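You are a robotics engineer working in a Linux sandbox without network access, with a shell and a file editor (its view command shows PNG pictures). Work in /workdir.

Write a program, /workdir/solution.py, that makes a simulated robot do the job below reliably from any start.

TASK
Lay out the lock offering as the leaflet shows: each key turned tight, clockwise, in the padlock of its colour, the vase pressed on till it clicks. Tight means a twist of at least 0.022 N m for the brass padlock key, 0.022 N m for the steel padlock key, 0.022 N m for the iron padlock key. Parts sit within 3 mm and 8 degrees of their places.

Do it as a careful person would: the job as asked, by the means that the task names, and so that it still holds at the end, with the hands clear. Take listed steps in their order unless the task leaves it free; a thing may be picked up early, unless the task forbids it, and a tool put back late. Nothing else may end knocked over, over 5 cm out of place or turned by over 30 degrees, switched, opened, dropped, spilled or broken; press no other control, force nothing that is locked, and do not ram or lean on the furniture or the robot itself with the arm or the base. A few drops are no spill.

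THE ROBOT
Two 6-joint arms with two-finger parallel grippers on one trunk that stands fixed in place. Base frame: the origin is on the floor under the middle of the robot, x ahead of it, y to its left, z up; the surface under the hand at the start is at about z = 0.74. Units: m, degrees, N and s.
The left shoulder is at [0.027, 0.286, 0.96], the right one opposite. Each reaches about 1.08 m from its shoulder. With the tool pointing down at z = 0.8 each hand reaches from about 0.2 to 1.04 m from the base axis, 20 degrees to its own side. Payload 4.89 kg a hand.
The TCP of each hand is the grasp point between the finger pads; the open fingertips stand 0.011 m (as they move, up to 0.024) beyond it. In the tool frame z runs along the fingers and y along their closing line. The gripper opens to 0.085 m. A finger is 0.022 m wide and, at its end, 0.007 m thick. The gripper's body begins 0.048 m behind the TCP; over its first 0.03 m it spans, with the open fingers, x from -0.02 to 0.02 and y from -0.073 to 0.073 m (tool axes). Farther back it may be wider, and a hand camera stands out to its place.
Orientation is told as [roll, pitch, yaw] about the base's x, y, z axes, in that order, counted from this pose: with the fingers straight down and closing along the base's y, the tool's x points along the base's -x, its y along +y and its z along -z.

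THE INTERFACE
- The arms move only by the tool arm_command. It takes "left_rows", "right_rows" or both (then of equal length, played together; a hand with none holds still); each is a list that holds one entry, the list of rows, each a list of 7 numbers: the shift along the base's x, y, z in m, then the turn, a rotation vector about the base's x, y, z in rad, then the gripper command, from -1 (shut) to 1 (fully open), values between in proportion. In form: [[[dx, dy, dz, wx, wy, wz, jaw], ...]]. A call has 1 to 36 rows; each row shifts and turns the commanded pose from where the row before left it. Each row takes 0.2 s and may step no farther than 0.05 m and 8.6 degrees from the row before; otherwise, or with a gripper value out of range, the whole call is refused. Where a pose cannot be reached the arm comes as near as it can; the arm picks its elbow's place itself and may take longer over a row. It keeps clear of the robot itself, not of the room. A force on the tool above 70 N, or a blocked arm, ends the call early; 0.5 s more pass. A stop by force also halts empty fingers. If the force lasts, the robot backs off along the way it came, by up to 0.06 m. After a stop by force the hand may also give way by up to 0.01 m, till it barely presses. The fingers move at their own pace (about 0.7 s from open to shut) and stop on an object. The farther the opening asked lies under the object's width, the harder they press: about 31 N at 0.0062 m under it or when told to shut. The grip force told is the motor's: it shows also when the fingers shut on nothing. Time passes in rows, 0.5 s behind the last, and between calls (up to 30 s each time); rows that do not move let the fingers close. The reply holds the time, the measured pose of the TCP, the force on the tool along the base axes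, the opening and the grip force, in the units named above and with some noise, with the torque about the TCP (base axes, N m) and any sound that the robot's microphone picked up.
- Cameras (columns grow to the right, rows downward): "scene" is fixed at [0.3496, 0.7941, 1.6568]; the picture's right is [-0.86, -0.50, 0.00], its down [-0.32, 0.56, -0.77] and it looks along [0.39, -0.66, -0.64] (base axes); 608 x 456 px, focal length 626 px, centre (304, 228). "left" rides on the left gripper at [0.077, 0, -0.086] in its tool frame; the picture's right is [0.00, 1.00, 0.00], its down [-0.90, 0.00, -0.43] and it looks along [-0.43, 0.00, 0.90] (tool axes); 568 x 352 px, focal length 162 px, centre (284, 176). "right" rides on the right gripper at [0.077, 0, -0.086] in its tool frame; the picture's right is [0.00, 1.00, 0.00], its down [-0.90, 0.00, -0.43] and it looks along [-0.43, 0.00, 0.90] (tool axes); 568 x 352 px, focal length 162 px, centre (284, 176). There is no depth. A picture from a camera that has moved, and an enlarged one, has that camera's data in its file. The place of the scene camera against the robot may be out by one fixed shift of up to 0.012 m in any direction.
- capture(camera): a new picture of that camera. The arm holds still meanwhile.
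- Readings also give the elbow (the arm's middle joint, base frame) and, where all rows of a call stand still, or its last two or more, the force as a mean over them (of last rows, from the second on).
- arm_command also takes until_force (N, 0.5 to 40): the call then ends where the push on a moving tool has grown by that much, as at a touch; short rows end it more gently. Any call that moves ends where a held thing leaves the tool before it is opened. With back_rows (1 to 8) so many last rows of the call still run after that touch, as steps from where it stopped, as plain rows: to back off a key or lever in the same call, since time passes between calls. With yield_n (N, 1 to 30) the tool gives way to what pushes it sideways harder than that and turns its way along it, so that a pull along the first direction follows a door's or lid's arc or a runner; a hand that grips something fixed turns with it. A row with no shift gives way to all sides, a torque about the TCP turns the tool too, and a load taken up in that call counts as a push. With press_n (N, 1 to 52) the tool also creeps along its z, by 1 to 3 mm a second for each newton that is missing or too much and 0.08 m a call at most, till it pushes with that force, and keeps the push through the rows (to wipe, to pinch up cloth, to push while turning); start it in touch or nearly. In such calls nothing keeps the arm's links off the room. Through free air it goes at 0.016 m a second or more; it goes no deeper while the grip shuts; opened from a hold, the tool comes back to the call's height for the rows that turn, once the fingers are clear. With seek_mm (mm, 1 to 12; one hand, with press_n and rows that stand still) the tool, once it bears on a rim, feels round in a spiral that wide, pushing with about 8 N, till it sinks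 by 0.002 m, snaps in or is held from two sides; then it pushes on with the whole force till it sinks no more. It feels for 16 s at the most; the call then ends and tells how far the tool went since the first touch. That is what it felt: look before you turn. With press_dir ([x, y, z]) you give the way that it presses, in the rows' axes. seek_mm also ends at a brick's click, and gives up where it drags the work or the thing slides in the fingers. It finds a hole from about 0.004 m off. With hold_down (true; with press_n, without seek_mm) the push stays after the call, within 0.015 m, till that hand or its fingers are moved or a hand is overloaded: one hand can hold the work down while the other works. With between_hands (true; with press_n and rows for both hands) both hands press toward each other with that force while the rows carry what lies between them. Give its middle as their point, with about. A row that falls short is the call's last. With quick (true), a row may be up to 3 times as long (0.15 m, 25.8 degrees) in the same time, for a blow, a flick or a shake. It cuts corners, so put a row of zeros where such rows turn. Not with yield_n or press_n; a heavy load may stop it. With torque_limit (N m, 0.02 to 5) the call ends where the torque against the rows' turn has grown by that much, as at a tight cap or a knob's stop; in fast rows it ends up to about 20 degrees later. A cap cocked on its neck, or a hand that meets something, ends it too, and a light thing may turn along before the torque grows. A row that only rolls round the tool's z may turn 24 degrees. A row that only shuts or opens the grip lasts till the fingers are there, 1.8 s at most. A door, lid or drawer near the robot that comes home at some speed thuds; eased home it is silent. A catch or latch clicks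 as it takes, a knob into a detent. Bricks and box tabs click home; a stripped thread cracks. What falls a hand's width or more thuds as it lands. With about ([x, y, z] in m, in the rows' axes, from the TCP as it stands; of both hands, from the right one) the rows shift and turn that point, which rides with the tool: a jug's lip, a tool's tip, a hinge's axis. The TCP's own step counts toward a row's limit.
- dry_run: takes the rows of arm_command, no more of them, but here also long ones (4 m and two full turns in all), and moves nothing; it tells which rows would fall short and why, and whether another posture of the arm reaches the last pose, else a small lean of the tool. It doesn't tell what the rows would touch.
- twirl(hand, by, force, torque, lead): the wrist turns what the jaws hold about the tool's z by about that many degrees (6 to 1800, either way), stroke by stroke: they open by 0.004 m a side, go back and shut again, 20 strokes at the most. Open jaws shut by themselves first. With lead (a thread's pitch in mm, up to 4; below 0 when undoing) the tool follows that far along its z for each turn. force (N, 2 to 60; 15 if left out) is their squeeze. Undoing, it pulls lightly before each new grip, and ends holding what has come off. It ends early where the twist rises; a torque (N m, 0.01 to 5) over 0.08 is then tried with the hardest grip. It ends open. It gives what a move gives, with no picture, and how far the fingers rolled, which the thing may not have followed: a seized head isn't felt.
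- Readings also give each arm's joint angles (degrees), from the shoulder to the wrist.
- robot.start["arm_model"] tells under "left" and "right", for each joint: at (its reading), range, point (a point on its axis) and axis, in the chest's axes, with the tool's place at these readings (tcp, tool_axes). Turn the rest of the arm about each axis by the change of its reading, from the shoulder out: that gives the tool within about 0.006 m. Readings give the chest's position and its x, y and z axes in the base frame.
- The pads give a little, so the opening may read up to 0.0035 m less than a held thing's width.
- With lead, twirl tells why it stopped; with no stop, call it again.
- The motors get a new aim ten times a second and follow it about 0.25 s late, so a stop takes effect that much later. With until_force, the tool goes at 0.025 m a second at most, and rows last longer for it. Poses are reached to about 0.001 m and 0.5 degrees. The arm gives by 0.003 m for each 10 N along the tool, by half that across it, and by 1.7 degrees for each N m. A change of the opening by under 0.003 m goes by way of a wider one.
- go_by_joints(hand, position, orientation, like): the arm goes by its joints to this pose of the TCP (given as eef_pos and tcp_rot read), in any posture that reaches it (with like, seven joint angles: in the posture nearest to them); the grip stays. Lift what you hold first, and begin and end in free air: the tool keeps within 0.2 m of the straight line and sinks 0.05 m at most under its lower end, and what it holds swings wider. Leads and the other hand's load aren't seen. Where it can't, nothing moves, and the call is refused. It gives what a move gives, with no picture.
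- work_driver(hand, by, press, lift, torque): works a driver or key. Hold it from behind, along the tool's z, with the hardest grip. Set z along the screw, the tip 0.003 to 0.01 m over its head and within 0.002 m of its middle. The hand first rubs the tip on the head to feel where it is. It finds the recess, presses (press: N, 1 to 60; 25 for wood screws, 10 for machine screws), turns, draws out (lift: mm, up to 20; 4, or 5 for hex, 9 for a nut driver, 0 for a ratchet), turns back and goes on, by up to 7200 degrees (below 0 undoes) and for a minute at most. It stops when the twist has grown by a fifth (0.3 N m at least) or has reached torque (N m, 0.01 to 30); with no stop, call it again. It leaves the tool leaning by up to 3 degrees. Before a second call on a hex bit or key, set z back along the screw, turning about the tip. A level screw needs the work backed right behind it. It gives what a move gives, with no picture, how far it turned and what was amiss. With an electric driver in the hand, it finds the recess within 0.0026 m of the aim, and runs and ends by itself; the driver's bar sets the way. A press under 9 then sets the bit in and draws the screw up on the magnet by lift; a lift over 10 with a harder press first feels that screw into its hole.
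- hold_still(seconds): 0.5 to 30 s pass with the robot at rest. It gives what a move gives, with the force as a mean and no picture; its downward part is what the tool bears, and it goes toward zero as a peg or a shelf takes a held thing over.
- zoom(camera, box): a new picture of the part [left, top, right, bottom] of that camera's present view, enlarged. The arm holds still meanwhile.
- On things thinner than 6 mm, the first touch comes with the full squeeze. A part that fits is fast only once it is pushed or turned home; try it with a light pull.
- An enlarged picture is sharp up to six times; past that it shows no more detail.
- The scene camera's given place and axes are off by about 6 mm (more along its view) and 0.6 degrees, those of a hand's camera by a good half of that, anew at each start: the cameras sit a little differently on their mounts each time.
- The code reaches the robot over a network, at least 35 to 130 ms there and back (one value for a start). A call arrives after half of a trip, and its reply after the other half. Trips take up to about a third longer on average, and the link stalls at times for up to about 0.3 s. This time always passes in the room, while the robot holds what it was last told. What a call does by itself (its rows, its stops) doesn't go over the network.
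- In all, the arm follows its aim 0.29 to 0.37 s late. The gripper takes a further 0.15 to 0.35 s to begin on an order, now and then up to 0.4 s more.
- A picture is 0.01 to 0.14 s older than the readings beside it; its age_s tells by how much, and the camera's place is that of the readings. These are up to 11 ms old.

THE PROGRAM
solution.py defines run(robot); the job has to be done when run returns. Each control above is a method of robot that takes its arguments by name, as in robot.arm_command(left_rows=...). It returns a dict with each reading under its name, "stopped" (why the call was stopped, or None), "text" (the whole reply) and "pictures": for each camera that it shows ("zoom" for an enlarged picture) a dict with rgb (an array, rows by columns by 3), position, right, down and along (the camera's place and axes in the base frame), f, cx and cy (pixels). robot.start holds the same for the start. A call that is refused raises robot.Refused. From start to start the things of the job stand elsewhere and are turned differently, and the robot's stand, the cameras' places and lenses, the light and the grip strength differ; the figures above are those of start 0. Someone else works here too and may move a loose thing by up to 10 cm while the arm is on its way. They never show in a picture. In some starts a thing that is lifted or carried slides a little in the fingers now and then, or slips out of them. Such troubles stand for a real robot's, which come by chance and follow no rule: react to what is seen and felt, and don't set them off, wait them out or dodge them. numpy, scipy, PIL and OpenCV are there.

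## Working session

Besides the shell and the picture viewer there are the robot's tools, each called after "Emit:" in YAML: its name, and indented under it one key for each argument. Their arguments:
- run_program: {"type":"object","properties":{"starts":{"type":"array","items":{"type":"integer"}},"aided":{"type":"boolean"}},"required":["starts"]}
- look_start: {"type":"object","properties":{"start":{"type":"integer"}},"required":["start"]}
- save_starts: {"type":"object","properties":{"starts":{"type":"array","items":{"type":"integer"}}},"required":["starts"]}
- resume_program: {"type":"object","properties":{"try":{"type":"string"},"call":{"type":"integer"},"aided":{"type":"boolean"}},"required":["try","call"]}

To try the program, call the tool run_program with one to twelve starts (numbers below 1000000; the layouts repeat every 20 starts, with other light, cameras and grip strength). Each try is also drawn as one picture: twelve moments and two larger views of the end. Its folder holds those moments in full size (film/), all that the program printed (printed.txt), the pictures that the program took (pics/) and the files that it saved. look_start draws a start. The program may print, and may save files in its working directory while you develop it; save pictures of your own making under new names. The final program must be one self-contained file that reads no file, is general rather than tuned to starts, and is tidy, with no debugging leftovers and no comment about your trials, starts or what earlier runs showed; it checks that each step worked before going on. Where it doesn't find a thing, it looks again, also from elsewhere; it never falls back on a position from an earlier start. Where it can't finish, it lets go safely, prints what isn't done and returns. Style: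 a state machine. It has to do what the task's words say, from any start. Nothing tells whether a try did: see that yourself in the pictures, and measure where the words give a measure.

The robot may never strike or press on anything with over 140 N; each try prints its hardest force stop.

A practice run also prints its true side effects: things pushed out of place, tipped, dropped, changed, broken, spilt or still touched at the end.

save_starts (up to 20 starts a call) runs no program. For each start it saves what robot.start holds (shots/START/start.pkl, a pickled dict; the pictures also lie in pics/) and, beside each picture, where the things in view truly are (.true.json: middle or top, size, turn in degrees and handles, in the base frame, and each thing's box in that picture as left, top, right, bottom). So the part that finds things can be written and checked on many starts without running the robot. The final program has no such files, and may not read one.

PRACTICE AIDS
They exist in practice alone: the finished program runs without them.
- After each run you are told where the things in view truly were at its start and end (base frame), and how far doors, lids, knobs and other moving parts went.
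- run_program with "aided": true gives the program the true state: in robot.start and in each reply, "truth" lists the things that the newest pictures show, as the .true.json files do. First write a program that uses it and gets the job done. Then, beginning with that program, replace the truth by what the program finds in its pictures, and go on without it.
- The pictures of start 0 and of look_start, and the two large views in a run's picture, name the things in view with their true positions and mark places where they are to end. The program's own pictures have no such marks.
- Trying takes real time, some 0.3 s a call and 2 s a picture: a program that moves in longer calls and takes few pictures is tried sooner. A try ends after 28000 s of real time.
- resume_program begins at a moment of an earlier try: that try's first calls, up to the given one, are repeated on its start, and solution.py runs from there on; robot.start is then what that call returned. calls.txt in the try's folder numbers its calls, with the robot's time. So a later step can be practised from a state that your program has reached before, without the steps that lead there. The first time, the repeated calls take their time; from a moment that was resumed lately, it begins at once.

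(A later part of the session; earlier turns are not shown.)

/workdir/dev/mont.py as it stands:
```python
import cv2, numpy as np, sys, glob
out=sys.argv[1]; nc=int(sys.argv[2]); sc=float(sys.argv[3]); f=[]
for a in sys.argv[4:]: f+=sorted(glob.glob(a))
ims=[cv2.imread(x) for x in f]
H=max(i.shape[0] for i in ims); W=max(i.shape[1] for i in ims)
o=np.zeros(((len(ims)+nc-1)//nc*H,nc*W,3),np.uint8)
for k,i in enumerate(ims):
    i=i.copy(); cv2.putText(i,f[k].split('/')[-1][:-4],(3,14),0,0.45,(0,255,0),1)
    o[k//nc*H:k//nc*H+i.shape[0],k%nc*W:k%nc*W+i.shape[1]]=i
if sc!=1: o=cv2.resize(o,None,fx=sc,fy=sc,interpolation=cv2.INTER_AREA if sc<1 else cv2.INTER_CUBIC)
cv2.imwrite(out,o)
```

```bash
cd /workdir; cat src/d_view.py; cat dev/spy.py | head -150
```

```text
# --------------------------------------------------------------------------- pictures

def sample(image, pixels):
    """Bilinear samples of an image at pixel places of shape (rows, columns, 2)."""
    return cv2.remap(image, pixels.astype(np.float32), None, cv2.INTER_LINEAR,
                     borderMode=cv2.BORDER_REPLICATE)


def edge_field(rgb, blur=0.8):
    """Per pixel: the three entries of the colour gradient's tensor, and the brightness."""
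    smooth = cv2.GaussianBlur(rgb, (0, 0), blur)
    du, dv = (cv2.Scharr(smooth, -1, *order, scale=1 / 32) for order in ((1, 0), (0, 1)))
    light = np.sqrt((cv2.GaussianBlur(rgb, (0, 0), 2.0) ** 2).sum(axis=-1)) + 30
    return np.dstack([(du * du).sum(axis=-1), (du * dv).sum(axis=-1), (dv * dv).sum(axis=-1), light])


def slope_across(field, nu, nv):
    """The colour gradient along a normal; it fades for edges that run another way."""
    uu, uv, vv = field[..., 0], field[..., 1], field[..., 2]
    across = nu * nu * uu + 2 * nu * nv * uv + nv * nv * vv
    return np.sqrt((across - 4 * (uu + vv - across)).clip(0))


def edge_strength(slope, light):
    contrast = slope / light
    return contrast ** 2 / (contrast ** 2 + 0.018 ** 2)


class View:
    """A picture from a hand camera, with what may stand in the way in it."""

    def __init__(self, picture, nominal, arm):
        self.rgb = np.asarray(picture['rgb'], np.float32)
        self.size = np.array(self.rgb.shape[1::-1])
        self.focal, self.centre = picture['f'], np.array([picture['cx'], picture['cy']]) - 0.5
        self.nominal, self.arm = nominal, arm
        self.tool = nominal @ inverse(CAMERA_MOUNT)
        self.screens = [Body(hand_shape(round(arm.width)), self.tool)]
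        self.pictures, self.fields = {None: self.rgb}, {}

    def picture(self, tints=None):
        if tints not in self.pictures:
            self.pictures[tints] = tints(self.rgb)
        return self.pictures[tints]

    def field(self, tints=None):
        if tints not in self.fields:
            self.fields[tints] = edge_field(self.picture(tints))
        return self.fields[tints]

    @property
    def pose(self):
        return self.nominal @ self.arm.mount_error

    @property
    def eye(self):
        return self.pose[:3, 3]

    def project(self, points):
        pose = self.pose
        seen = (points - pose[:3, 3]) @ pose[:3, :3]
        return self.centre + self.focal * seen[..., :2] / seen[..., 2:].clip(1e-3)

    def pixel_size(self, point):
        return (point - self.eye) @ self.pose[:3, 2] / self.focal

    def on_level(self, pixels, height):
        """Where the rays through the pixels meet a level plane."""
        rays = np.insert((pixels - self.centre) / self.focal, 2, 1, axis=-1) @ self.pose[:3, :3].T
        return self.eye + rays * (height - self.eye[2]) / rays[..., 2:].clip(None, -1e-3)

    def shows(self, points, others=(), border=2):
        pixels = self.project(points)
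        shown = np.all((pixels > border) & (pixels < self.size - 1 - border), axis=-1)
        for body in (*self.screens, *others):
            if shown.any():
                shown[shown] = ~body.hides(points[shown], self.eye)
        return shown

    def outline(self, body, others=()):
        """A body's edge samples in sight, with their pixels, their normals in the picture, the
        directions in space that these stand for, and the pixels to a millimetre along them."""
        edges = body.edges(self.eye)
        edges = edges[self.shows(edges[:, :3], others)]
        points, tangents = edges[:, :3], edges[:, 3:6]
        pixels = self.project(points)
        normals = unit(self.project(points + 0.1 * tangents) - pixels)[:, ::-1] * [-1, 1]
        aside = np.cross(tangents, unit(points - self.eye))
        weights = edges[:, 6] * np.linalg.norm(aside, axis=1)
        aside = unit(aside)
        scale = np.sum((self.project(points + 0.1 * aside) - pixels) * normals, axis=1) / 0.1
        return points, weights, pixels, normals, aside * np.sign(scale)[:, None], np.abs(scale)

    def edges_near(self, pixels, normals, reach, tints):
        """Offsets and strengths of the picture's edges along each normal."""
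        steps = np.arange(-reach - 1, reach + 2)
        field = sample(self.field(tints), pixels[:, None] + steps[:, None] * normals[:, None])
        slope = slope_across(field, normals[:, :1], normals[:, 1:])
        before, here, after = slope[:, :-2], slope[:, 1:-1], slope[:, 2:]
        peak = (here > before) & (here >= after)
        bend = np.where(peak, 2 * here - before - after, np.inf)
        return (steps[1:-1] + 0.5 * (after - before) / bend,
                peak * edge_strength(here, field[:, 1:-1, 3]))

    def colours(self, points):
        return sample(self.rgb, self.project(points)[None])[0]

    def overhead(self, centre, reach, cell, tints=None):
        """The picture as it lies on the level plane through centre: x to the right, y downward."""
        count = int(reach / cell)
        steps = np.arange(-count, count + 1) * cell
        points = centre + np.dstack([*np.meshgrid(steps, steps), np.zeros((len(steps),) * 2)])
        blur = max(0.3, 0.45 * cell / self.pixel_size(centre))
        return sample(cv2.GaussianBlur(self.picture(tints), (0, 0), blur), self.project(points)), points

    def cover(self, solids, grow):
        """Mask of the pixels that posed solids cover, grown by so many pixels."""
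        mask = np.zeros(self.rgb.shape[:2], np.uint8)
        frame = np.float32([(0, 0), (1, 0), (1, 1), (0, 1)] * self.size)
        for pose, solid in solids:
            points = carry(pose, solid.skin())
            depth = (points - self.eye) @ self.pose[:3, 2] - 20
            front, back = depth > 0, depth <= 0
            share = depth[front, None] / (depth[front, None] - depth[back])
            cuts = points[front, None] + share[..., None] * (points[back] - points[front, None])
            pixels = self.project(np.vstack([points[front], cuts.reshape(-1, 3)]))
            if len(pixels) > 2:
                area, shown = cv2.intersectConvexConvex(cv2.convexHull(np.float32(pixels)), frame)
                if area > 0:
                    cv2.fillConvexPoly(mask, np.rint(shown).astype(np.int32), 1)
        return cv2.dilate(mask, np.ones((2 * grow + 1,) * 2)) > 0


# --------------------------------------------------------------------------- fitting shapes

FREE = (30, 30, 10, 25, 25, 45)     # how far a fit may go: along x, y, z and about x, y, z
RESTING = (10, 10, 4, 10, 10, 20)
LEVEL = (30, 30, 0.3, 0.3, 0.3, 45)
STANDING = (30, 30, 0.01, 0.01, 0.01, 45)
MOUNT_SPREAD = (2.5, 2.5, 6, 0.3, 0.3, 0.3)
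COARSE, ROUGH, FINE = (2.5, 1.6, 1.0, 0.5, 0.3, 0.2), (1.8, 1.0, 0.5, 0.3), (1.2, 0.6, 0.3, 0.2)


def nudged(pose, step, about):
    return shift(*step[:3]) @ turn_about(about, step[3:]) @ pose


def matches(body, view, others, tolerance):
    """Edge samples of a body with the picture's edges that may belong to them, in millimetres."""
    points, weights, pixels, normals, aside, scale = view.outline(body, others)
    if len(points) < 8:
        return None
    width = max(tolerance * (2.5 if body.shape.tints else 1), 0.7 / np.median(scale))
    offsets, strengths = view.edges_near(pixels, normals, int(2.5 * width * np.median(scale)) + 1,
                                         body.shape.tints)
    return points, weights, aside, offsets / scale[:, None], strengths, width


def effects(points, aside, about, axes):
    """How far small shifts and turns in the given axes move edge samples sideways."""
    return np.c_[aside @ axes, np.radians(np.cross(points - about, aside)) @ axes]


def fit(body, views, spread=FREE, others=(), tolerances=FINE, axes=np.eye(3), calibrate=False):
    """Move a body till its edges lie on those of the pictures.
    With calibrate, the camera's place on the hand is found along with it."""
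    stiffness = 1 / np.square(np.r_[spread, MOUNT_SPREAD if calibrate else ()])
    body, gone = Body(body.shape, body.pose), np.zeros(len(stiffness))
    for tolerance in tolerances:
        middle, terms = body.middle, []
        for view in views:
            match = matches(body, view, others, tolerance)
            if match:
                points, weights, aside, *edges = match
                effect = effects(points, aside, middle, axes)
                if calibrate:
                    effect = np.c_[effect, -effects(points, aside, view.eye, view.pose[:3, :3])]
                terms.append((effect, weights, *edges))
        step = np.zeros(len(stiffness))
        for _ in range(8):
            normal, pull = np.diag(stiffness), -stiffness * gone
            for effect, weights, offsets, strengths, width in terms:
                misses = (offsets - (effect @ step)[:, None]) / width
                belief = strengths * np.exp(-0.5 * misses ** 2)
                belief *= (weights / (belief.sum(axis=1) + 0.3) / (2 * width) ** 2)[:, None]
                normal += effect.T @ (effect * belief.sum(axis=1, keepdims=True))
                pull += effect.T @ (belief * offsets).sum(axis=1)
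            step = np.linalg.solve(normal, pull)
        gone += step
        body.pose = nudged(body.pose, np.r_[axes @ step[:3], axes @ step[3:6]], middle)
        if calibrate:
            arm = views[0].arm
            arm.mount_error = arm.mount_error @ nudged(IDENTITY, step[6:], np.zeros(3))
    return body


def findings(body, views, others, tolerance):
    """For a body's edge samples in sight: their weights, how well the pictures bear each out,
    and the direction across each."""
    rows = [np.zeros((0, 5))]
    for view in views:
        match = matches(body, view, others, tolerance)
        if match:
            _, weights, aside, offsets, strengths, width = match
            rows.append(np.c_[weights, (strengths * np.exp(-0.5 * (offsets / width) ** 2)).max(axis=1), aside])
    rows = np.vstack(rows)
    return rows[:, 0], rows[:, 1], rows[:, 2:]


def evidence(body, views, others=(), tolerance=0.35):
    """How much of a body's edges the pictures bear out, and how much of them is in sight."""
    weights, found, _ = findings(body, views, others, tolerance)
    return weights @ found, weights.sum()


def credit(body, views, others=(), tolerance=0.35):
    """The support of a body in the level direction where it is least: a straight edge of
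    something else, or a glimpse, earns none."""
    weights, found, aside = findings(body, views, others, tolerance)
    angles = np.arange(0, np.pi, np.pi / 12)
    shares = weights[:, None] * (unit(aside[:, :2]) @ [np.cos(angles), np.sin(angles)]) ** 4
    return np.min(found @ shares / (shares.sum(axis=0) + 6))


def support(body, views, others=(), tolerance=0.35):
    """The share of a body's edges in sight that the pictures bear out."""
    found, total = evidence(body, views, others, tolerance)
    return found / max(total, 20.0)


def merit(body, views, others=(), tolerance=0.35):
    """A measure to compare poses by: edges that are borne out count for it, the others against it."""
    found, total = evidence(body, views, others, tolerance)
    return found - 0.4 * total


def best_fit(bodies, views, spread=FREE, others=(), **options):
    """The best of the fits from several first guesses, and its support."""
    fits = [fit(body, views, spread, others, **options) for body in bodies]
    best = max(fits, key=lambda body: merit(body, views, others))
    return best, support(best, views, others)


WAYS = 12       # the directions of edges that a scan tells apart


def level_cells(view, points, tangents, centre, cell):
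    """Where a view sees edge samples on the level through centre: their cells and directions."""
    here, ahead = (view.on_level(view.project(points + s * tangents), centre[2])[:, :2] for s in (0, 0.1))
    way = np.arctan2(*(ahead - here).T[::-1]) / np.pi + 0.5
    return np.rint((here - centre[:2]) / cell).astype(int), np.rint(way * WAYS).astype(int) % WAYS


def edge_maps(view, centre, count, cell, tints, others):
    """For each direction, the cells round centre in which the view has an edge of no known body."""
    picture, points = view.overhead(centre, (count + 0.5) * cell, cell, tints)
    field, pixels = edge_field(picture, 0.6), view.project(points)
    screens = [*view.screens, *(body for body in others if body.shape is LEAFLET)]
    covered = view.cover([(body.pose, solid) for body in screens for solid in body.shape.solids[:8]], 3)
    shown = np.all((pixels > 1) & (pixels < view.size - 2), axis=-1) & (sample(np.uint8(covered), pixels) == 0)
    known = np.zeros((WAYS, *shown.shape), np.uint8)
    for body in () if tints else others:
        edges = body.edges(view.eye)
        for along in range(-2, 3):
            cells, way = level_cells(view, edges[:, :3] + along * cell * edges[:, 3:6], edges[:, 3:6], centre, cell)
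            near = np.abs(cells).max(axis=1, initial=0) <= count
            known[way[near], count + cells[near, 1], count + cells[near, 0]] = 1
    known |= np.roll(known, 1, axis=0) | np.roll(known, -1, axis=0)
    block, maps = np.ones((3, 3)), []
    for way, angle in enumerate(np.arange(WAYS) * np.pi / WAYS):
        strength = edge_strength(slope_across(field, np.cos(angle), np.sin(angle)), 1.5 * field[..., 3])
        maps.append(cv2.dilate(strength * shown * (1 - 0.8 * cv2.dilate(known[way], block)), block))
    return np.float32(maps - 0.7 * np.mean(maps, axis=0))


def scan(views, bodies, reach, cell, others=(), rises=(0,)):
    """Slide bodies that share their middle up to reach over each of some levels round it;
    gives each at the place where its edges agree best with the views, with a score."""
    shape, centre, span = bodies[0].shape, bodies[0].middle, int(reach / cell)
    room = int(np.linalg.norm(shape.high - shape.low) / cell * 0.75)
    volumes = np.zeros((len(bodies), len(rises), 2 * span + 1, 2 * span + 1), np.float32)
    for view in views:
        windows = np.lib.stride_tricks.sliding_window_view(
            edge_maps(view, centre, room + span, cell, shape.tints, others), (2 * span + 1,) * 2, axis=(1, 2))
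        parallax, _ = level_cells(view, centre + np.outer(rises, Z), X, centre, cell)
        for body, volume in zip(bodies, volumes):
            edges = body.edges(view.eye)
            edges = edges[::len(edges) // 90 + 1]
            cells, way = level_cells(view, edges[:, :3], edges[:, 3:6], centre, cell)
            columns, rows = (room + cells.clip(-room, room)).T
            scores = np.tensordot(np.float32(edges[:, 6] / edges[:, 6].sum()), windows[way, rows, columns], 1)
            scores = cv2.GaussianBlur(scores, (3, 3), 0)
            volume += [np.roll(scores, -step[::-1], axis=(0, 1)) for step in parallax]
    found = []
    for body, volume in zip(bodies, volumes):
        level, row, column = np.unravel_index(np.argmax(volume), volume.shape)
        moved = shift((column - span) * cell, (row - span) * cell, rises[level]) @ body.pose
        found.append((volume.max() / len(views), Body(shape, moved)))
    return found




# ======== development only
import time as _time, pickle as _pickle, os as _os
_T = {}
_LOG = open('log.txt', 'w', buffering=1)
_print = print
def print(*a): _print(*a, file=_LOG)
_VIEWS = []
def _carried(o, t): return max(o['centre'][2], t['centre'][2]) > .8 and abs(o['centre'][2] - t['centre'][2]) > .003 and np.hypot(*np.subtract(o['centre'], t['centre'])[:2]) < .006
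def _note(r):
    for t in (r.get('truth') or []):
        o = _T.get(t['name'])
        if o and not t['name'].endswith(_HELD[0]) and not _carried(o, t) and (np.linalg.norm(np.subtract(o['centre'], t['centre'])) > .006 or abs(o['tilt'] - t['tilt']) > 15):
            print(f"   TRUTH {t['name']} {o['centre']} y{o['yaw']} t{o['tilt']} -> {t['centre']} y{t['yaw']} t{t['tilt']}")
        _T[t['name']] = t
_HELD = ['?']
class _Spy:
    def __init__(s, robot): s.r, s.start, s.Refused, s.n, s.t = robot, robot.start, robot.Refused, 0, 0; _note(robot.start)
    def __getattr__(s, k):
        f = getattr(s.r, k)
        def g(**kw):
            r = f(**kw); s.n += 1; _note(r); s.t = r.get('t', s.t)
            if r.get('stopped') or r.get('heard'):
                side = 'left' if 'left_rows' in kw else 'right'
                print(f"   #{s.n} stop={str(r.get('stopped'))[:75]} heard={r.get('heard')} F={r.get(side+'_contact_force')} M={r.get(side+'_torque')} z={r[side+'_eef_pos'][2]} w={r[side+'_grip_width']}")
            return r
        return g
def _show(p): return f"({p[0,3]:.1f},{p[1,3]:.1f},{p[2,3]:.1f}) yaw {yaw_of(p):.1f} tilt {tilt_of(p):.1f}"
def _err(b):
    name = b.shape.name
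    ts = [t for n, t in _T.items() if name in n and ('key' in n) == (name == 'key')]
    if not ts: return ''
    c = carry(b.pose, {'padlock': (10, 0, 9), 'key': (0, 0, 23.1), 'dish': (0, 0, 20.5)}.get(name, b.shape.middle))
    t = min(ts, key=lambda t: np.linalg.norm(1e3 * np.array(t['centre']) - c))
    return f" err {(c - 1e3 * np.array(t['centre'])).round(1)} [{t['name']} yaw {t['yaw']} tilt {t['tilt']}]"
def _wrap_state(name):
    f = getattr(Job, name)
    def g(self):
        t0 = _time.process_time(); print(f"== {name} #{self.robot.n} t={self.robot.t:.0f} {self.part.name if self.part else ''}")
        _HELD[0] = (self.part.name.replace(' key', ' padlock key') if self.part and (name in ('bring', 'put')) else '?')
        r = f(self); p = self.plan
        if name in ('prepare', 'tighten', 'straighten') and p:
            a = self.part.pose @ p.grasp
            print(f"   plan {p.side} cost {p.cost:.1f} hold {p.hold.height},{p.hold.depth},{p.hold.aside},{p.hold.width} lean {180-tilt_of(a):.0f} swing {p.swing:.0f} to {_show(p.place.pose) if p.place else ''} cpu {_time.process_time()-t0:.1f}")
        if name in ('search',):
            for b in self.world.parts: print('   ', b.shape.name, _show(b.pose), _err(b), np.round(b.shades).tolist())
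        if name in ('verify', 'pick', 'bring') and self.part: print('   ', _show(self.part.pose), _err(self.part), f'w {self.arm.width:.1f}')
        if name in ('calibrate', 'survey'): print('   dish', _show(self.world.dish.pose), _err(self.world.dish), [a.mount_error[:3, 3].round(1) for a in self.arms.values()])
        return r
    setattr(Job, name, g)
for _s in State:
    if _s.name not in ('DONE', 'CHOOSE'): _wrap_state(_s.name.lower())
def _dump(job, views, bodies, tag):
    for v in views:
        im = v.rgb[..., ::-1].clip(0, 255).astype(np.uint8).copy()
        for b in bodies:
            for p in v.outline(b, job.world.bodies(*[q for q in job.world.bodies() if q.shape is b.shape and gap_between(q.pose, b.pose) < 15]))[2]:
                cv2.circle(im, tuple(np.rint(p * 16).astype(int)), 10, (0, 255, 0), -1, cv2.LINE_AA, 4)
        cv2.putText(im, f'{job.robot.n} {tag}', (3, 18), 0, .6, (0, 255, 255), 2)
        _os.makedirs('dbg', exist_ok=True); _VIEWS.append(0); cv2.imwrite(f'dbg/{job.robot.n:04d}_{len(_VIEWS):03d}.jpg', im)
_track, _track_load, _judge, _inspect = Job.track, Job.track_load, Job.judge, Job.inspect
def _t(self, body, views, *a):
    b = body.pose; r = _track(self, body, views, *a); sc = support(body, views, self.world.bodies(body))
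    print(f"   track {body.shape.name} {r} {sc:.2f} d {(body.pose - b)[:3, 3].round(1)} {wrap(yaw_of(body.pose @ inverse(b))):.1f}" + _err(body).split('[' + body.shape.name)[0][:26])
    _event('track', views, _snap(self), body=(body.shape.name, body.pose)); _dump(self, views[-1:], [body], f'track {sc:.2f}'); return r
def _tl(self, view, **k):
    b = self.load.pose; self._across = []; g = self.grasp; snap = _snap(self); _track_load(self, view, **k); vs = [view] + self._across; a = self.load.pose; sc = support(self.part, vs, self.world.bodies(self.part))
    print(f"   load {sc:.2f} d {(a - b)[:3, 3].round(1)} rot {rotation_between(b, a).round(1)}" + _err(self.part))
    _dump(self, vs, [self.part], f'load {sc:.2f}'); _event('load', vs, snap, body=(self.part.shape.name, self.part.pose), expected=self.arm.pose @ inverse(g))
_la = Job.look_across
def _l(self, p): self._across = _la(self, p); return self._across
Job.look_across = _l
_REC = {'views': {}, 'events': []}
_JOB = []
def _snap(job): return [(b.shape.name, b.pose, getattr(b, 'colour', ''), bool(getattr(b, 'base', None))) for b in job.world.bodies()]
def _event(kind, views, snap, **k): _REC['events'].append(dict(kind=kind, views=[v.call for v in views], world=snap, truth=dict(_T), **k))
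_vo = Arm.view_of
def _v(self, picture):
    v = _vo(self, picture); v.call = self.robot.n
    _REC['views'][v.call] = dict(jpg=cv2.imencode('.jpg', picture['rgb'][..., ::-1], [1, 95])[1], f=picture['f'], cx=picture['cx'], cy=picture['cy'], nominal=v.nominal, mount=self.mount_error, width=self.width, side=self.side)
    return v
Arm.view_of = _v
def _i(self, *a, **k):
    self._views = _inspect(self, *a, **k); return self._views
def _j(self):
    sc = support(self.part, self._views, self.world.bodies(self.part)); print(f'   judge {sc:.2f}')
    _dump(self, self._views, [self.part], f'judge {sc:.2f}'); _event('judge', self._views, _snap(self), body=(self.part.shape.name, self.part.pose)); return _judge(self)
Job.track, Job.track_load, Job.judge, Job.inspect = _t, _tl, _j, _i
_rec = recognise
def recognise(world, views, point, *a):
    b, s = _rec(world, views, point, *a); _event('recognise', views, _snap(_JOB[0]), point=point, body=b and (b.shape.name, b.pose), shapes=[x.name for x in a[0]]); print(f"   recognise {np.round(point)} {b.shape.name if b else None} {s:.2f}"); return b, s
def run(robot):
    t0 = _time.process_time(); spy = _Spy(robot)
    _JOB.append(Job(spy))
    try: _JOB[0].run()
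    finally:
        print(f'calls {spy.n} t {spy.t:.0f} cpu {_time.process_time()-t0:.0f}')
        spy.capture(camera='scene'); _REC['truth'] = _T; _pickle.dump(_REC, open('rec.pkl', 'wb'))
        _print(*[l for l in open('log.txt').read().splitlines() if l.startswith(('Not done', 'The lock', 'calls'))])
```

```bash
cd /workdir; cat dev/chaos.py dev/keysonly.py dev/story.py dev/tr.sh dev/dig.py dev/ed.py; ls runs | tail -20; python3 dev/story.py 026_start122 160 | cut -c1-200 | head -150
```

```text
# ======== development only: let parts go on purpose, to practise the recovery
_ODDS = {'key': 1.0, 'padlock': 0.35, 'cup': 0.4, 'vase': 0.7, 'rose': 0.7}
_DROPPED = set()
_RNG = np.random.default_rng()
_bring = Job.bring
def _b(self):
    part, arm = self.part, self.arm
    if part.name not in _DROPPED:
        _DROPPED.add(part.name)
        if _RNG.random() < _ODDS[part.shape.name]:
            plan = plan_release(self.world, part, self.plan, self.grasp, [self.plan.place])
            way = plan and route(self.world, arm, shift(z=HOVER) @ plan.place.pose @ plan.grasp, arm.width, self.load, [part]) or []
            n = int(len(way) * max(0, _RNG.uniform(-0.6, 0.8)))
            jaw = 2 * (arm.width + 8) / 85 - 1
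            poses = way[:n + 3] + [(way or [arm.pose])[:n + 3][-1]] * 2
            rows = [[*(b - a)[:3, 3] / 1000, *np.radians(rotation_between(a, b)), -1 if k < n - 2 else jaw] for k, (a, b) in enumerate(zip([arm.pose, *poses], poses))]
            arm.read(self.robot.arm_command(**{arm.side + '_rows': [np.array(rows[:36], float).tolist()]}))
            print(f'   CHAOS drop {part.name} at row {n} of {len(way)} {_show(arm.pose)}')
            arm.follow([], rest=5); self.follow([])
    return _bring(self)
Job.bring = _b

_ODDS.update(padlock=0.0)
del STEPS[2:]
_missing = Job.missing
Job.missing = lambda self: _missing(self) + [s for s, n in ((CUP, 3), (VASE, 1), (ROSE, 1)) if len(self.world.all_of(s)) < n and not _DROPPED]
Job.review = lambda self: State.FINISH
# compact story of a log from the first trouble on: story.py DIR [from_call] [max_lines]
import sys,re
L=open(f'/workdir/runs/{sys.argv[1]}/log.txt').read().splitlines(); a=int(sys.argv[2]) if len(sys.argv)>2 else 0; b=int(sys.argv[3]) if len(sys.argv)>3 else 99999
n=0; out=[]
for l in L:
    m=re.match(r'== (\w+) #(\d+) t=\d+ ?(.*)',l)
    if m: n=int(m[2]); s=m[1]
    if not a<=n<=b: continue
    if m:
        if s=='prepare': out.append(f'\n#{n} {m[3]}:')
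        elif s in('survey','drag','tighten','straighten'): out.append(s.upper())
    elif 'CHAOS' in l: out.append('DROP')
    elif l.startswith('   plan'): w=l.split(); out.append(f'[{w[1][0]} {w[3]} {w[5]} L{w[7]} ->t{w[-3]}]' if s=='prepare' else '')
    elif l.startswith('   recognise'): w=l.split(); out.append(f'r{w[-1]}' if float(w[-1])>.12 else '.')
    elif s=='verify' and re.match(r'    \(',l): out.append('V'+re.sub(r'\s+',' ',re.sub(r'\[[a-z ]* yaw','[',re.sub(r' w [\d.]+$','',l))).replace('yaw ','y').replace('tilt ','t'))
    elif re.match(r'^[a-z][a-z ]*, [a-z]+: ',l): out.append('!'+l.split(', ',1)[1])
    elif 'not where it was' in l: out.append('LOST')
    elif 'turned by' in l: out.append(l.split(': ')[1][7:])
    elif l.startswith(('Not done','The lock')): out.append('\n'+l)
print(' '.join(out))
# trouble digest of runs: dev/tr.sh 019
for d in /workdir/runs/$1_start*; do echo "--- ${d##*/} $(tail -2 $d/log.txt | tr '\n' ' ')"; grep -E "^[a-z].*, [a-z]+: |^the search|not where|TRUTH|left the tool|== survey #[1-9]|heard=thud|Traceback|Error" $d/log.txt | grep -v "mm off" | cut -c1-${3:-150} | uniq -c | head -${2:-14}; done
import sys,re,glob,itertools
for f in sorted(glob.glob(sys.argv[1])):
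    print('---',f); out=[]
    for l in open(f):
        l=l.rstrip()
        if 'CHAOS' in l: out.append('\n  '+re.sub(r' yaw.*','',l.strip()).replace('CHAOS drop ','DROP '))
        elif re.match(r'^[a-z][a-z ]*, [a-z]+: ',l) and 'slipped' not in l: out.append(l.replace('no grasp on it is clear','nograsp').replace('the fingers ',''))
        elif 'not where it was' in l: out.append('lost '+l.split(':')[0])
        elif 'slipped' in l and not (out and 'DROP' in out[-1]): out.append('SLIP '+l.split(':')[0])
        elif l.startswith('== survey') and ' #0 ' not in l: out.append('S'+l.split()[2])
        elif l.startswith(('Not done','The lock')): out.append('\n  '+l)
    print(' | '.join(f'{k}'+(f' x{n}' if n>1 else '') for k,n in ((k,len(list(g))) for k,g in itertools.groupby(out))))
def sub(f,a,b):
    f='/workdir/'+f; s=open(f).read(); assert s.count(a)==1,(f,s.count(a),a); open(f,'w').write(s.replace(a,b))
def cut(f,start,end,new):
    """replace from start up to (not including) end"""
    f='/workdir/'+f; s=open(f).read(); assert s.count(start)==1,(f,s.count(start),start); i=s.index(start); j=s.index(end,i+1) if end else len(s); open(f,'w').write(s[:i]+new+s[j:])
023_start15
023_start17
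023_start18
023_start2
023_start5
023_start9
024_start2
025_start100
025_start101
025_start104
025_start105
025_start108
025_start109
025_start113
025_start116
025_start118
026_start120
026_start122
026_start127
026_start131
V (617.1,66.4,766.7) y118.5 t0.2 err [-0.6 0.2 -0.3] [ 119.0 t0] 
#168 steel key: [l 0.5 34.0,12,0.0,24.6 L16 ->t0.2] DROP !bring: it slipped out of the fingers r0.44 r0.48 V (712.3,-186.7,754.1) y93.1 t94.0 err [-0.8 0.1 -0.5] [ -87.0 t94] 
#194 steel key: [l 11.5 34.0,1.5,9.5,24.6 L49 ->t0.1] V (728.1,-216.4,753.0) y89.1 t1.7 err [0.4 0.5 1.1] [ 89.0 t0] 
#224 steel key: [l 0.6 34.0,12,0.0,24.6 L17 ->t0.2] V (618.2,66.6,772.1) y120.1 t0.2 err [ 0.3 -0.3 -0.8] [ 120.0 t0] TIGHTEN by 188 degrees, to a twist of 0.086 N m  V (616.9,66.5,766.7) y112.2 t0.1 
#321 brass key: [l 1.0 34.0,12,0.0,24.6 L16 ->t1.3] DROP !bring: it slipped out of the fingers r0.29 r0.34 V (693.7,-30.0,771.8) y-42.1 t90.7 err [-0.1 -0.4 0.6] [ -32.0 t90] 
#350 brass key: [l -2.8 0,0,0.0,0 L0 ->t90.7] DRAG r0.40 r0.43 V (692.4,-34.3,773.7) y-29.8 t94.0 err [-0.2 -0.3 1.1] [ -32.0 t91] 
#379 brass key: [l -2.5 0,0,0.0,0 L0 ->t94.0] DRAG r0.42 r0.43 V (692.3,-34.7,773.6) y-30.0 t94.0 err [-0.2 0.3 1. ] [ -31.0 t91] 
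#405 iron key: [l 0.5 34.0,12,0.0,24.6 L17 ->t0.2] DROP !bring: it slipped out of the fingers . r0.18 r0.23 LOST V (618.3,-14.6,841.2) y59.2 t0.3 err [ 0.4 -81.6 69.3] [ -59.0 t0] SURVEY r0.49 
#464 iron key: [l 6.3 3.5,1.1,0,14.4 L3 ->t94.0] r0.33 r0.41 V (440.6,184.4,745.1) y120.8 t94.0 err [ 0.4 0.2 -0.5] [ -60.0 t94] 
#500 iron key: [l 11.8 34.0,1.5,9.5,24.6 L49 ->t0.0] r0.39 r0.52 V (727.2,-216.3,752.5) y-91.0 t0.6 err [ 0. -0.4 0.6] [ -91.0 t0] 
#537 brass key: [l -2.4 0,0,0.0,0 L0 ->t94.0] DRAG r0.41 r0.43 V (692.3,-36.9,773.1) y-27.6 t94.0 err [-0. -0.4 0.4] [ -29.0 t92] 
#567 brass key: [l -2.1 0,0,0.0,0 L0 ->t94.0] DRAG r0.38 r0.40 V (692.3,-38.4,773.3) y-26.4 t94.0 err [-0.5 0.2 0.7] [ -28.0 t92] 
#595 brass key: [l -2.1 0,0,0.0,0 L0 ->t94.0] DRAG r0.41 r0.45 V (691.8,-39.2,773.8) y-27.5 t94.0 err [-0.5 0.2 1.1] [ -29.0 t91] 
#619 brass key: [l -2.2 0,0,0.0,0 L0 ->t94.0] DRAG r0.42 r0.42 V (691.7,-40.1,774.3) y-27.2 t94.0 err [-0.8 0.3 1.6] [ -29.0 t91] 
#644 iron key: [l 0.5 34.0,12,0.0,24.6 L16 ->t0.2] V (616.6,-14.8,772.0) y-121.4 t0.2 err [-0.4 0.1 -0.9] [ -121.0 t0] TIGHTEN by 186 degrees, to a twist of 0.110 N m  V (616.1,-15.6,766.5) y-127.6 t0
#726 brass key: [l -2.3 0,0,0.0,0 L0 ->t94.0] DRAG r0.41 r0.43 V (692.0,-41.0,773.6) y-25.5 t94.0 err [-0.1 -0.2 1. ] [ -27.0 t91] 
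#750 brass key: [l -2.0 0,0,0.0,0 L0 ->t94.0] DRAG r0.42 r0.43 V (691.6,-41.4,773.9) y-26.0 t94.0 err [-0.3 0.4 1.3] [ -28.0 t91] 
#779 brass key: [l -2.1 0,0,0.0,0 L0 ->t94.0] DRAG r0.40 r0.41 V (691.5,-41.4,773.8) y-26.1 t94.0 err [-0.4 0.3 1.2] [ -28.0 t91] 
#805 brass key: [l -2.0 0,0,0.0,0 L0 ->t94.0] DRAG r0.42 r0.44 V (691.6,-41.5,773.7) y-25.6 t94.0 err [-0.5 0.3 1. ] [ -28.0 t92] 
Not done: brass key
```

```bash
cd /workdir; ls runs/026_start122 runs/026_start122/dbg | tail -30; grep -n "#350\|#379" runs/026_start122/log.txt; awk '/== prepare #350/,/== prepare #379/' runs/026_start122/log.txt | cut -c1-220
```

```text
0708_125.jpg
0708_126.jpg
0708_127.jpg
0708_128.jpg
0708_129.jpg
0708_130.jpg
0710_131.jpg
0726_132.jpg
0726_133.jpg
0726_134.jpg
0728_135.jpg
0744_136.jpg
0750_137.jpg
0750_138.jpg
0750_139.jpg
0752_140.jpg
0773_141.jpg
0779_142.jpg
0779_143.jpg
0779_144.jpg
0781_145.jpg
0799_146.jpg
0805_147.jpg
0805_148.jpg
0805_149.jpg
0807_150.jpg
0828_151.jpg
0834_152.jpg
0834_153.jpg
0834_154.jpg
168:== prepare #350 t=680 brass key
170:== drag #350 t=680 brass key
179:== prepare #379 t=752 brass key
181:== drag #379 t=752 brass key
== prepare #350 t=680 brass key
   plan left cost -2.8 hold 0,0,0.0,0 lean 0 swing 0 to (689.1,-41.1,771.8) yaw -42.1 tilt 90.7 cpu 12.2
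== drag #350 t=680 brass key
   track key True 0.45 d [ 1.5 -1.2 -0.1] 3.1 err [ 0.4 -1.   0.4] [bra
   #367 stop=stopped in row 8 (left hand): the force on the tool changed by as much as w heard=None F=[0.6, 0.3, 1.0] M=[0.0, -0.03, -0.01] z=0.7986 w=0.0001
== verify #369 t=729 brass key
   track dish True 0.68 d [ 0.  -0.2 -0.4] -0.0 err [ 0.1 -0.7  0.3] [cop
   recognise [702. -22. 771.] key 0.40
   recognise [703. -14. 772.] key 0.43
   judge 0.39
    (692.4,-34.3,773.7) yaw -29.8 tilt 94.0  err [-0.2 -0.3  1.1] [brass padlock key yaw -32.0 tilt 91] w 84.9
== prepare #379 t=752 brass key
```

```bash
cd /workdir; python3 dev/story.py 026_start120 100 | cut -c1-260; echo; python3 dev/story.py 026_start127 100 | cut -c1-260; echo;  python3 dev/story.py 026_start131 100 | cut -c1-300
```

```text
#101 iron padlock: [r 0.0 13,4.5,0.0,40 L0 ->t0.0] V (811.8,-76.3,767.0) y-119.7 t0.3 err [-0.1 0. 0. ] [ -120.0 t0] 
#133 brass padlock: [l 2.9 14.5,4,0.0,40 L15 ->t0.0] V (881.6,-34.7,766.6) y1.0 t0.4 err [-0.3 -0.5 -0.4] [ 1.0 t0] 
#168 steel padlock: [r 2.7 14.5,4,0.0,40 L26 ->t0.1] V (811.1,6.1,767.0) y115.9 t0.7 err [-1.1 0.1 0.1] [ 116.0 t0] STRAIGHTEN  V (810.8,5.2,766.3) y120.4 t0.1 err [-0.3 -0.2 -0.7] [ 121.0 t0] 
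#220 steel key: [r 0.5 34.0,12,0.0,24.6 L16 ->t0.1] DROP !bring: it slipped out of the fingers r0.43 r0.46 V (896.9,-224.3,752.4) y-89.5 t47.0 err [-0. -0.6 1.2] [ -99.0 t47] 
#251 steel key: [r 9.0 34.0,1.5,9.5,24.6 L24 ->t0.1] V (927.6,-274.5,753.3) y87.3 t1.5 err [-0. 0.3 1.4] [ -93.0 t0] 
#284 steel key: [r 1.0 34.0,9,0.0,4 L2 ->t0.1] V (810.9,5.0,772.1) y120.4 t0.0 err [-0.1 -0. -0.8] [ -60.0 t0] TIGHTEN by 188 degrees, to a twist of 0.087 N m  V (810.2,5.3,766.6) y113.6 t0.0 err [-0.8 0.5 -0.4] [ 114.0 t0] STRAIGHTEN  V (810.8,4.7,766.5) y119
#367 brass key: [r 1.0 34.0,12,0.0,24.6 L16 ->t0.6] DROP !bring: it slipped out of the fingers r0.33 r0.36 V (927.3,-181.3,776.1) y-93.2 t116.0 err [ 0. -0.6 -0. ] [ 88.0 t115] 
#398 iron key: [r -3.9 0,0,0.0,0 L12 ->t116.0] DRAG r0.42 r0.47 V (971.0,-165.0,754.1) y53.0 t94.0 err [-0.4 -0.2 -0.5] [ 53.0 t94] 
#425 iron key: [r -4.3 0,0,0.0,0 L25 ->t94.0] DRAG r0.43 r0.47 V (970.7,-165.4,754.1) y52.0 t94.0 err [-0.4 -0.2 -0.5] [ 52.0 t94] 
#450 iron key: [r -4.3 0,0,0.0,0 L25 ->t94.0] DRAG r0.44 r0.45 V (970.4,-166.5,754.1) y50.0 t94.0 err [-0.3 0.3 -0.5] [ 50.0 t94] 
#479 iron key: [r -4.3 0,0,0.0,0 L25 ->t94.0] DRAG r0.40 r0.47 V (970.5,-166.7,754.1) y50.2 t94.0 err [-0.2 0.1 -0.5] [ 50.0 t94] 
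#503 brass key: [r 0.7 34.0,12,0.0,24.6 L17 ->t0.6] !pick: it is not where it was r0.41 r0.42 V (889.0,-237.5,754.1) y-6.8 t94.0 err [-0.3 0.4 -0.5] [ -7.0 t94] 
#515 iron key: [r 7.9 3.5,1.1,-9,14.4 L19 ->t94.0] DROP !bring: it slipped out of the fingers r0.40 r0.37 V (891.2,-139.4,754.1) y161.6 t94.0 err [-0.1 -0.3 -0.5] [ -18.0 t94] V (812.0,-76.3,766.4) y-119.8 t0.5 err [-0. 0. -0.6] [ -120.0 t0] 
#550 iron key: [r 8.8 34.0,1.5,-9.5,24.6 L11 ->t94.0] r0.34 r0.46 V (534.8,21.8,745.1) y0.2 t94.0 err [-0.1 -0.3 -0.5] [ 0.0 t94] 
#593 brass key: [r 7.9 23.1,1.3,0,46.2 L4 ->t94.0] r0.42 r0.44 V (605.1,98.2,745.1) y-149.3 t94.0 err [ 0.3 0. -0.5] [ 31.0 t94] 
#630 brass key: [r 11.9 34.0,1.5,9.5,24.6 L42 ->t0.3] . V (927.8,-230.2,753.0) y91.3 t1.8 err [ 0.2 -0.6 1.1] [ -89.0 t0] 
#680 brass key: [r 0.7 34.0,12,0.0,24.6 L17 ->t0.4] V (881.7,-35.6,772.4) y2.7 t0.4 err [-0.3 -0.5 -0.5] [ 2.0 t0] TIGHTEN by 44 degrees, to a twist of -0.004 N m  V (881.8,-36.2,771.9) y-40.6 t0.4 err [-0.1 -0.1 -1. ] [ -41.0 t0] TIGHTEN by 43 degrees, to a t
#812 iron key: [r 11.9 34.0,1.5,-9.5,24.6 L42 ->t0.9] V (811.0,-75.6,772.4) y-118.3 t0.5 err [-0.2 0.4 -0.5] [ 60.0 t0] TIGHTEN by 188 degrees, to a twist of 0.088 N m  V (811.0,-76.7,766.5) y-126.1 t0.5 err [-0. 0.2 -0.5] [ -126.0 t0] STRAIGHTEN  V (810.6,-75
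The lock offering is laid out.

V (754.6,86.5,766.9) y-121.3 t0.6 err [-0.5 -0.1 -0.2] [ -122.0 t0] 
#111 steel padlock: [l 0.0 13,4.5,0.0,40 L0 ->t0.1] V (757.5,167.0,767.0) y118.2 t0.5 err [-0.1 -0.2 0. ] [ 118.0 t0] 
#136 brass padlock: [l 0.0 13,4.5,0.0,40 L0 ->t0.2] !pick: the fingers closed to 0.2 mm . r0.77 V (826.6,355.5,749.0) y-2.4 t0.0 err [-0.4 0.1 -0. ] [ -3.0 t0] 
#160 brass padlock: [l 0.0 13,4.5,0.0,40 L0 ->t0.2] V (826.1,123.5,766.7) y-1.0 t1.2 err [ 0.1 -0.5 -0.4] [ -2.0 t0] 
#193 steel key: [r 0.5 34.0,12,0.0,24.6 L16 ->t0.4] DROP !bring: it slipped out of the fingers . . LOST V (826.3,-13.6,838.6) y98.7 t0.7 err [-40.9 13.7 86.7] [ -92.0 t0] SURVEY r0.43 r0.48 
#253 brass key: [l 1.0 34.0,12,0.0,24.6 L16 ->t1.1] DROP !bring: it slipped out of the fingers . . LOST V (834.5,72.6,842.3) y156.5 t4.4 err [-52.7 41.2 112.4] [ -67.0 t94] SURVEY r0.43 r0.43 
#310 iron key: [l 0.5 34.0,12,0.0,24.6 L16 ->t0.5] DROP !bring: it slipped out of the fingers . . LOST V (792.3,48.1,840.6) y67.8 t0.9 err [-33.8 48.7 110.7] [ -133.0 t94] SURVEY r0.29 r0.37 
#367 steel key: [r 6.7 3.5,1.1,0,14.4 L10 ->t94.0] r0.40 r0.44 V (549.7,22.8,745.1) y-0.4 t94.0 err [-0.5 -0.2 -0.5] [ 0.0 t94] 
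#405 steel key: [l 11.8 34.0,1.5,9.5,24.6 L49 ->t0.2] !bring: row 1 steps farther than a row can; nothing moved !bring: row 1 steps farther than a row can; nothing moved !bring: row 1 steps farther than a row can; nothing moved !bring: row 1 steps farther than
#435 brass key: [l 7.9 34.0,1.4,-9.5,24.6 L12 ->t94.0] r0.38 r0.41 V (519.8,-112.2,745.1) y0.3 t94.0 err [-0.1 -0.2 -0.5] [ -180.0 t94] 
#470 brass key: [r 11.8 34.0,1.5,9.5,24.6 L49 ->t0.2] !bring: row 1 steps farther than a row can; nothing moved !bring: row 1 steps farther than a row can; nothing moved !bring: row 1 steps farther than a row can; nothing moved !bring: row 1 steps farther than
#500 iron key: [r 8.5 34.0,1.4,-9.5,24.6 L19 ->t94.0] r0.35 r0.42 V (447.4,124.1,745.1) y30.9 t94.0 err [ 0.2 0.3 -0.5] [ 31.0 t94] 
#537 iron key: [l 11.8 34.0,1.5,9.5,24.6 L49 ->t0.2] V (867.2,-73.0,752.7) y89.9 t2.3 err [0.3 0.2 0.8] [ 90.0 t0] 
#568 iron key: [r 0.6 34.0,12,0.0,24.6 L17 ->t0.6] V (755.3,86.7,772.1) y-120.6 t0.4 err [ 0.3 0.6 -0.8] [ 59.0 t0] TIGHTEN by 188 degrees, to a twist of 0.075 N m  V (755.1,85.6,766.7) y-127.6 t0.2 err [ 0. -0.4 -0.3] [ -128.0 t0] STRAIGHTEN  V (754.4,85.7,76
Not done: brass key, steel key


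#101 brass padlock: [l 0.0 13,4.5,0.0,40 L0 ->t0.0] V (737.7,117.1,767.2) y0.9 t1.7 err [-0.3 -0.5 0.2] [ 0.0 t0] 
#127 steel padlock: [l 0.5 13,4.5,0.0,40 L22 ->t0.0] V (667.2,158.1,766.9) y120.0 t0.3 err [-0.8 -0.3 -0. ] [ 120.0 t0] 
#152 steel key: [l 0.5 34.0,12,0.0,24.6 L16 ->t0.3] DROP !bring: it slipped out of the fingers r0.42 r0.39 V (772.9,-86.8,775.3) y107.9 t113.7 err [-0.5 0.1 0. ] [ 117.0 t113] 
#174 steel key: [l -1.0 0,0,0.0,0 L0 ->t113.7] DRAG r0.43 r0.47 V (759.3,-108.7,754.1) y10.5 t94.0 err [ 0.1 0. -0.5] [ -170.0 t94] 
#195 steel key: [l -2.9 0,0,0.0,0 L0 ->t94.0] DRAG r0.42 r0.46 V (760.7,-110.9,754.1) y17.5 t94.0 err [-0.2 0.1 -0.5] [ -163.0 t94] 
#217 brass key: [l 1.0 34.0,9,0.0,4 L1 ->t1.7] DROP !bring: it slipped out of the fingers . r0.34 r0.41 V (783.6,-29.6,777.1) y86.8 t117.7 err [-0.4 -0.2 -0.6] [ 87.0 t118] 
#247 iron key: [l -4.0 0,0,0.0,0 L0 ->t117.7] DRAG r0.33 r0.44 V (831.7,-2.2,754.1) y69.8 t94.0 err [-0.9 -0.2 -0.5] [ 69.0 t94] 
#269 iron key: [l 6.3 3.5,1.1,0,14.4 L4 ->t94.0] DROP !bring: it slipped out of the fingers . . LOST V (756.0,10.3,816.0) y93.5 t93.0 err [-18. 80.1 58.8] [ -18.0 t88] SURVEY r0.44 r0.48 
#326 brass key: [r 7.6 23.1,1.3,-8,46.2 L6 ->t94.0] !bring: it cannot be put there as it lies in the fingers r0.42 r0.44 V (757.6,-49.4,755.5) y166.7 t88.4 err [-0.8 -0.2 0.1] [ -18.0 t88] 
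#350 steel key: [r -2.3 0,0,0.0,0 L0 ->t94.0] DRAG r0.40 r0.50 V (751.1,-46.4,752.3) y176.6 t87.6 err [-0.5 -0.2 -2.7] [ -9.0 t88] 
#372 steel key: [l 1.9 0,0,0.0,0 L12 ->t87.6] DRAG r0.39 r0.44 V (736.4,-48.0,755.2) y-163.6 t88.1 err [-0.2 -0.6 -0.1] [ 11.0 t88] 
#398 steel key: [l -1.0 0,0,0.0,0 L0 ->t88.1] DRAG r0.42 r0.48 V (736.8,-72.9,755.3) y-164.1 t88.4 err [-0. -0.6 -0.1] [ 10.0 t88] 
#422 steel key: [r 11.0 34.0,1.5,9.5,24.6 L44 ->t0.1] !put: it slipped out of the fingers r0.46 r0.46 V (763.7,-134.6,754.4) y27.2 t94.5 err [-0.3 -0.4 -0.4] [ -152.0 t94] 
#473 iron key: [l 0.5 34.0,12,0.0,24.6 L16 ->t0.6] !pick: it is not where it was r0.39 r0.44 V (856.1,-3.3,742.4) y84.2 t76.2 err [-1.1 -0.4 -0.2] [ 83.0 t76] . . LOST V (757.6,-49.4,755.5) y166.7 t88.4 err [-2.8 42.8 3.1] [ -152.0 t94] SURVEY r0.41 r0.47 V (716.9,-57.3,749.0) y-179.9 t0.0 err [-0.1
#537 iron key: [r 9.9 34.0,1.5,9.5,24.6 L39 ->t0.1] r0.35 . V (783.5,-123.0,753.2) y90.3 t0.4 err [-0.6 0.1 1.3] [ -90.0 t0] 
#567 iron key: [l 0.5 34.0,12,0.0,24.6 L15 ->t0.6] V (667.2,76.4,772.3) y-123.0 t0.5 err [-0.7 -0.4 -0.6] [ -122.0 t0] TIGHTEN by 187 degrees, to a twist of 0.078 N m  V (667.2,75.9,767.2) y-126.4 t0.5 err [-0.6 -0.2 0.2] [ -126.0 t0] STRAIGHTEN  V (667.3,75.9,766.5) y-120.0 t0.5 err [-0.7 -0.7 -0.4
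#635 brass key: [r 7.9 3.5,1.1,-9,14.4 L10 ->t94.0] r0.38 r0.41 V (473.9,53.6,745.1) y-0.1 t94.0 err [-0.1 -0.5 -0.5] [ 0.0 t94] 
#670 brass key: [l 11.8 34.0,1.5,9.5,24.6 L49 ->t0.1] !bring: row 1 steps farther than a row can; nothing moved !bring: row 1 steps farther than a row can; nothing moved !bring: row 1 steps farther than a row can; nothing moved !bring: row 1 steps farther than a row can; nothing moved r0.40 r0.41 V 
#694 steel key: [r 8.1 34.0,1.4,9.5,24.6 L17 ->t94.0] r0.42 r0.42 V (448.8,147.1,745.1) y150.1 t94.0 err [ 0.3 0.1 -0.5] [ 150.0 t94] 
#730 steel key: [l 11.8 34.0,1.5,9.5,24.6 L49 ->t0.2] V (667.5,157.2,772.7) y122.9 t0.0 err [-0.5 -0.8 -0.2] [ 122.0 t0] TIGHTEN by 188 degrees, to a twist of 0.065 N m  V (666.4,157.8,767.1) y113.6 t0.2 err [-0.6 -0.1 0.1] [ 114.0 t0] STRAIGHTEN  V (666.5,157.4,766.5) y119.5 t0.3 err [-0.4 0.1 -0.5
Not done: brass key
```

```bash
cd /workdir; ls runs/026_start122/dbg | awk -F_ '$1>340 && $1<410'; python3 dev/mont.py v/m1.png 2 1.0 runs/026_start122/dbg/035[0-2]_*.jpg runs/026_start122/dbg/0379_*.jpg | tail -1
```

```text
0344_059.jpg
0344_060.jpg
0350_061.jpg
0350_062.jpg
0350_063.jpg
0352_064.jpg
0373_065.jpg
0379_066.jpg
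0379_067.jpg
0379_068.jpg
0381_069.jpg
0399_070.jpg
0405_071.jpg
0405_072.jpg
0405_073.jpg
0407_074.jpg
```

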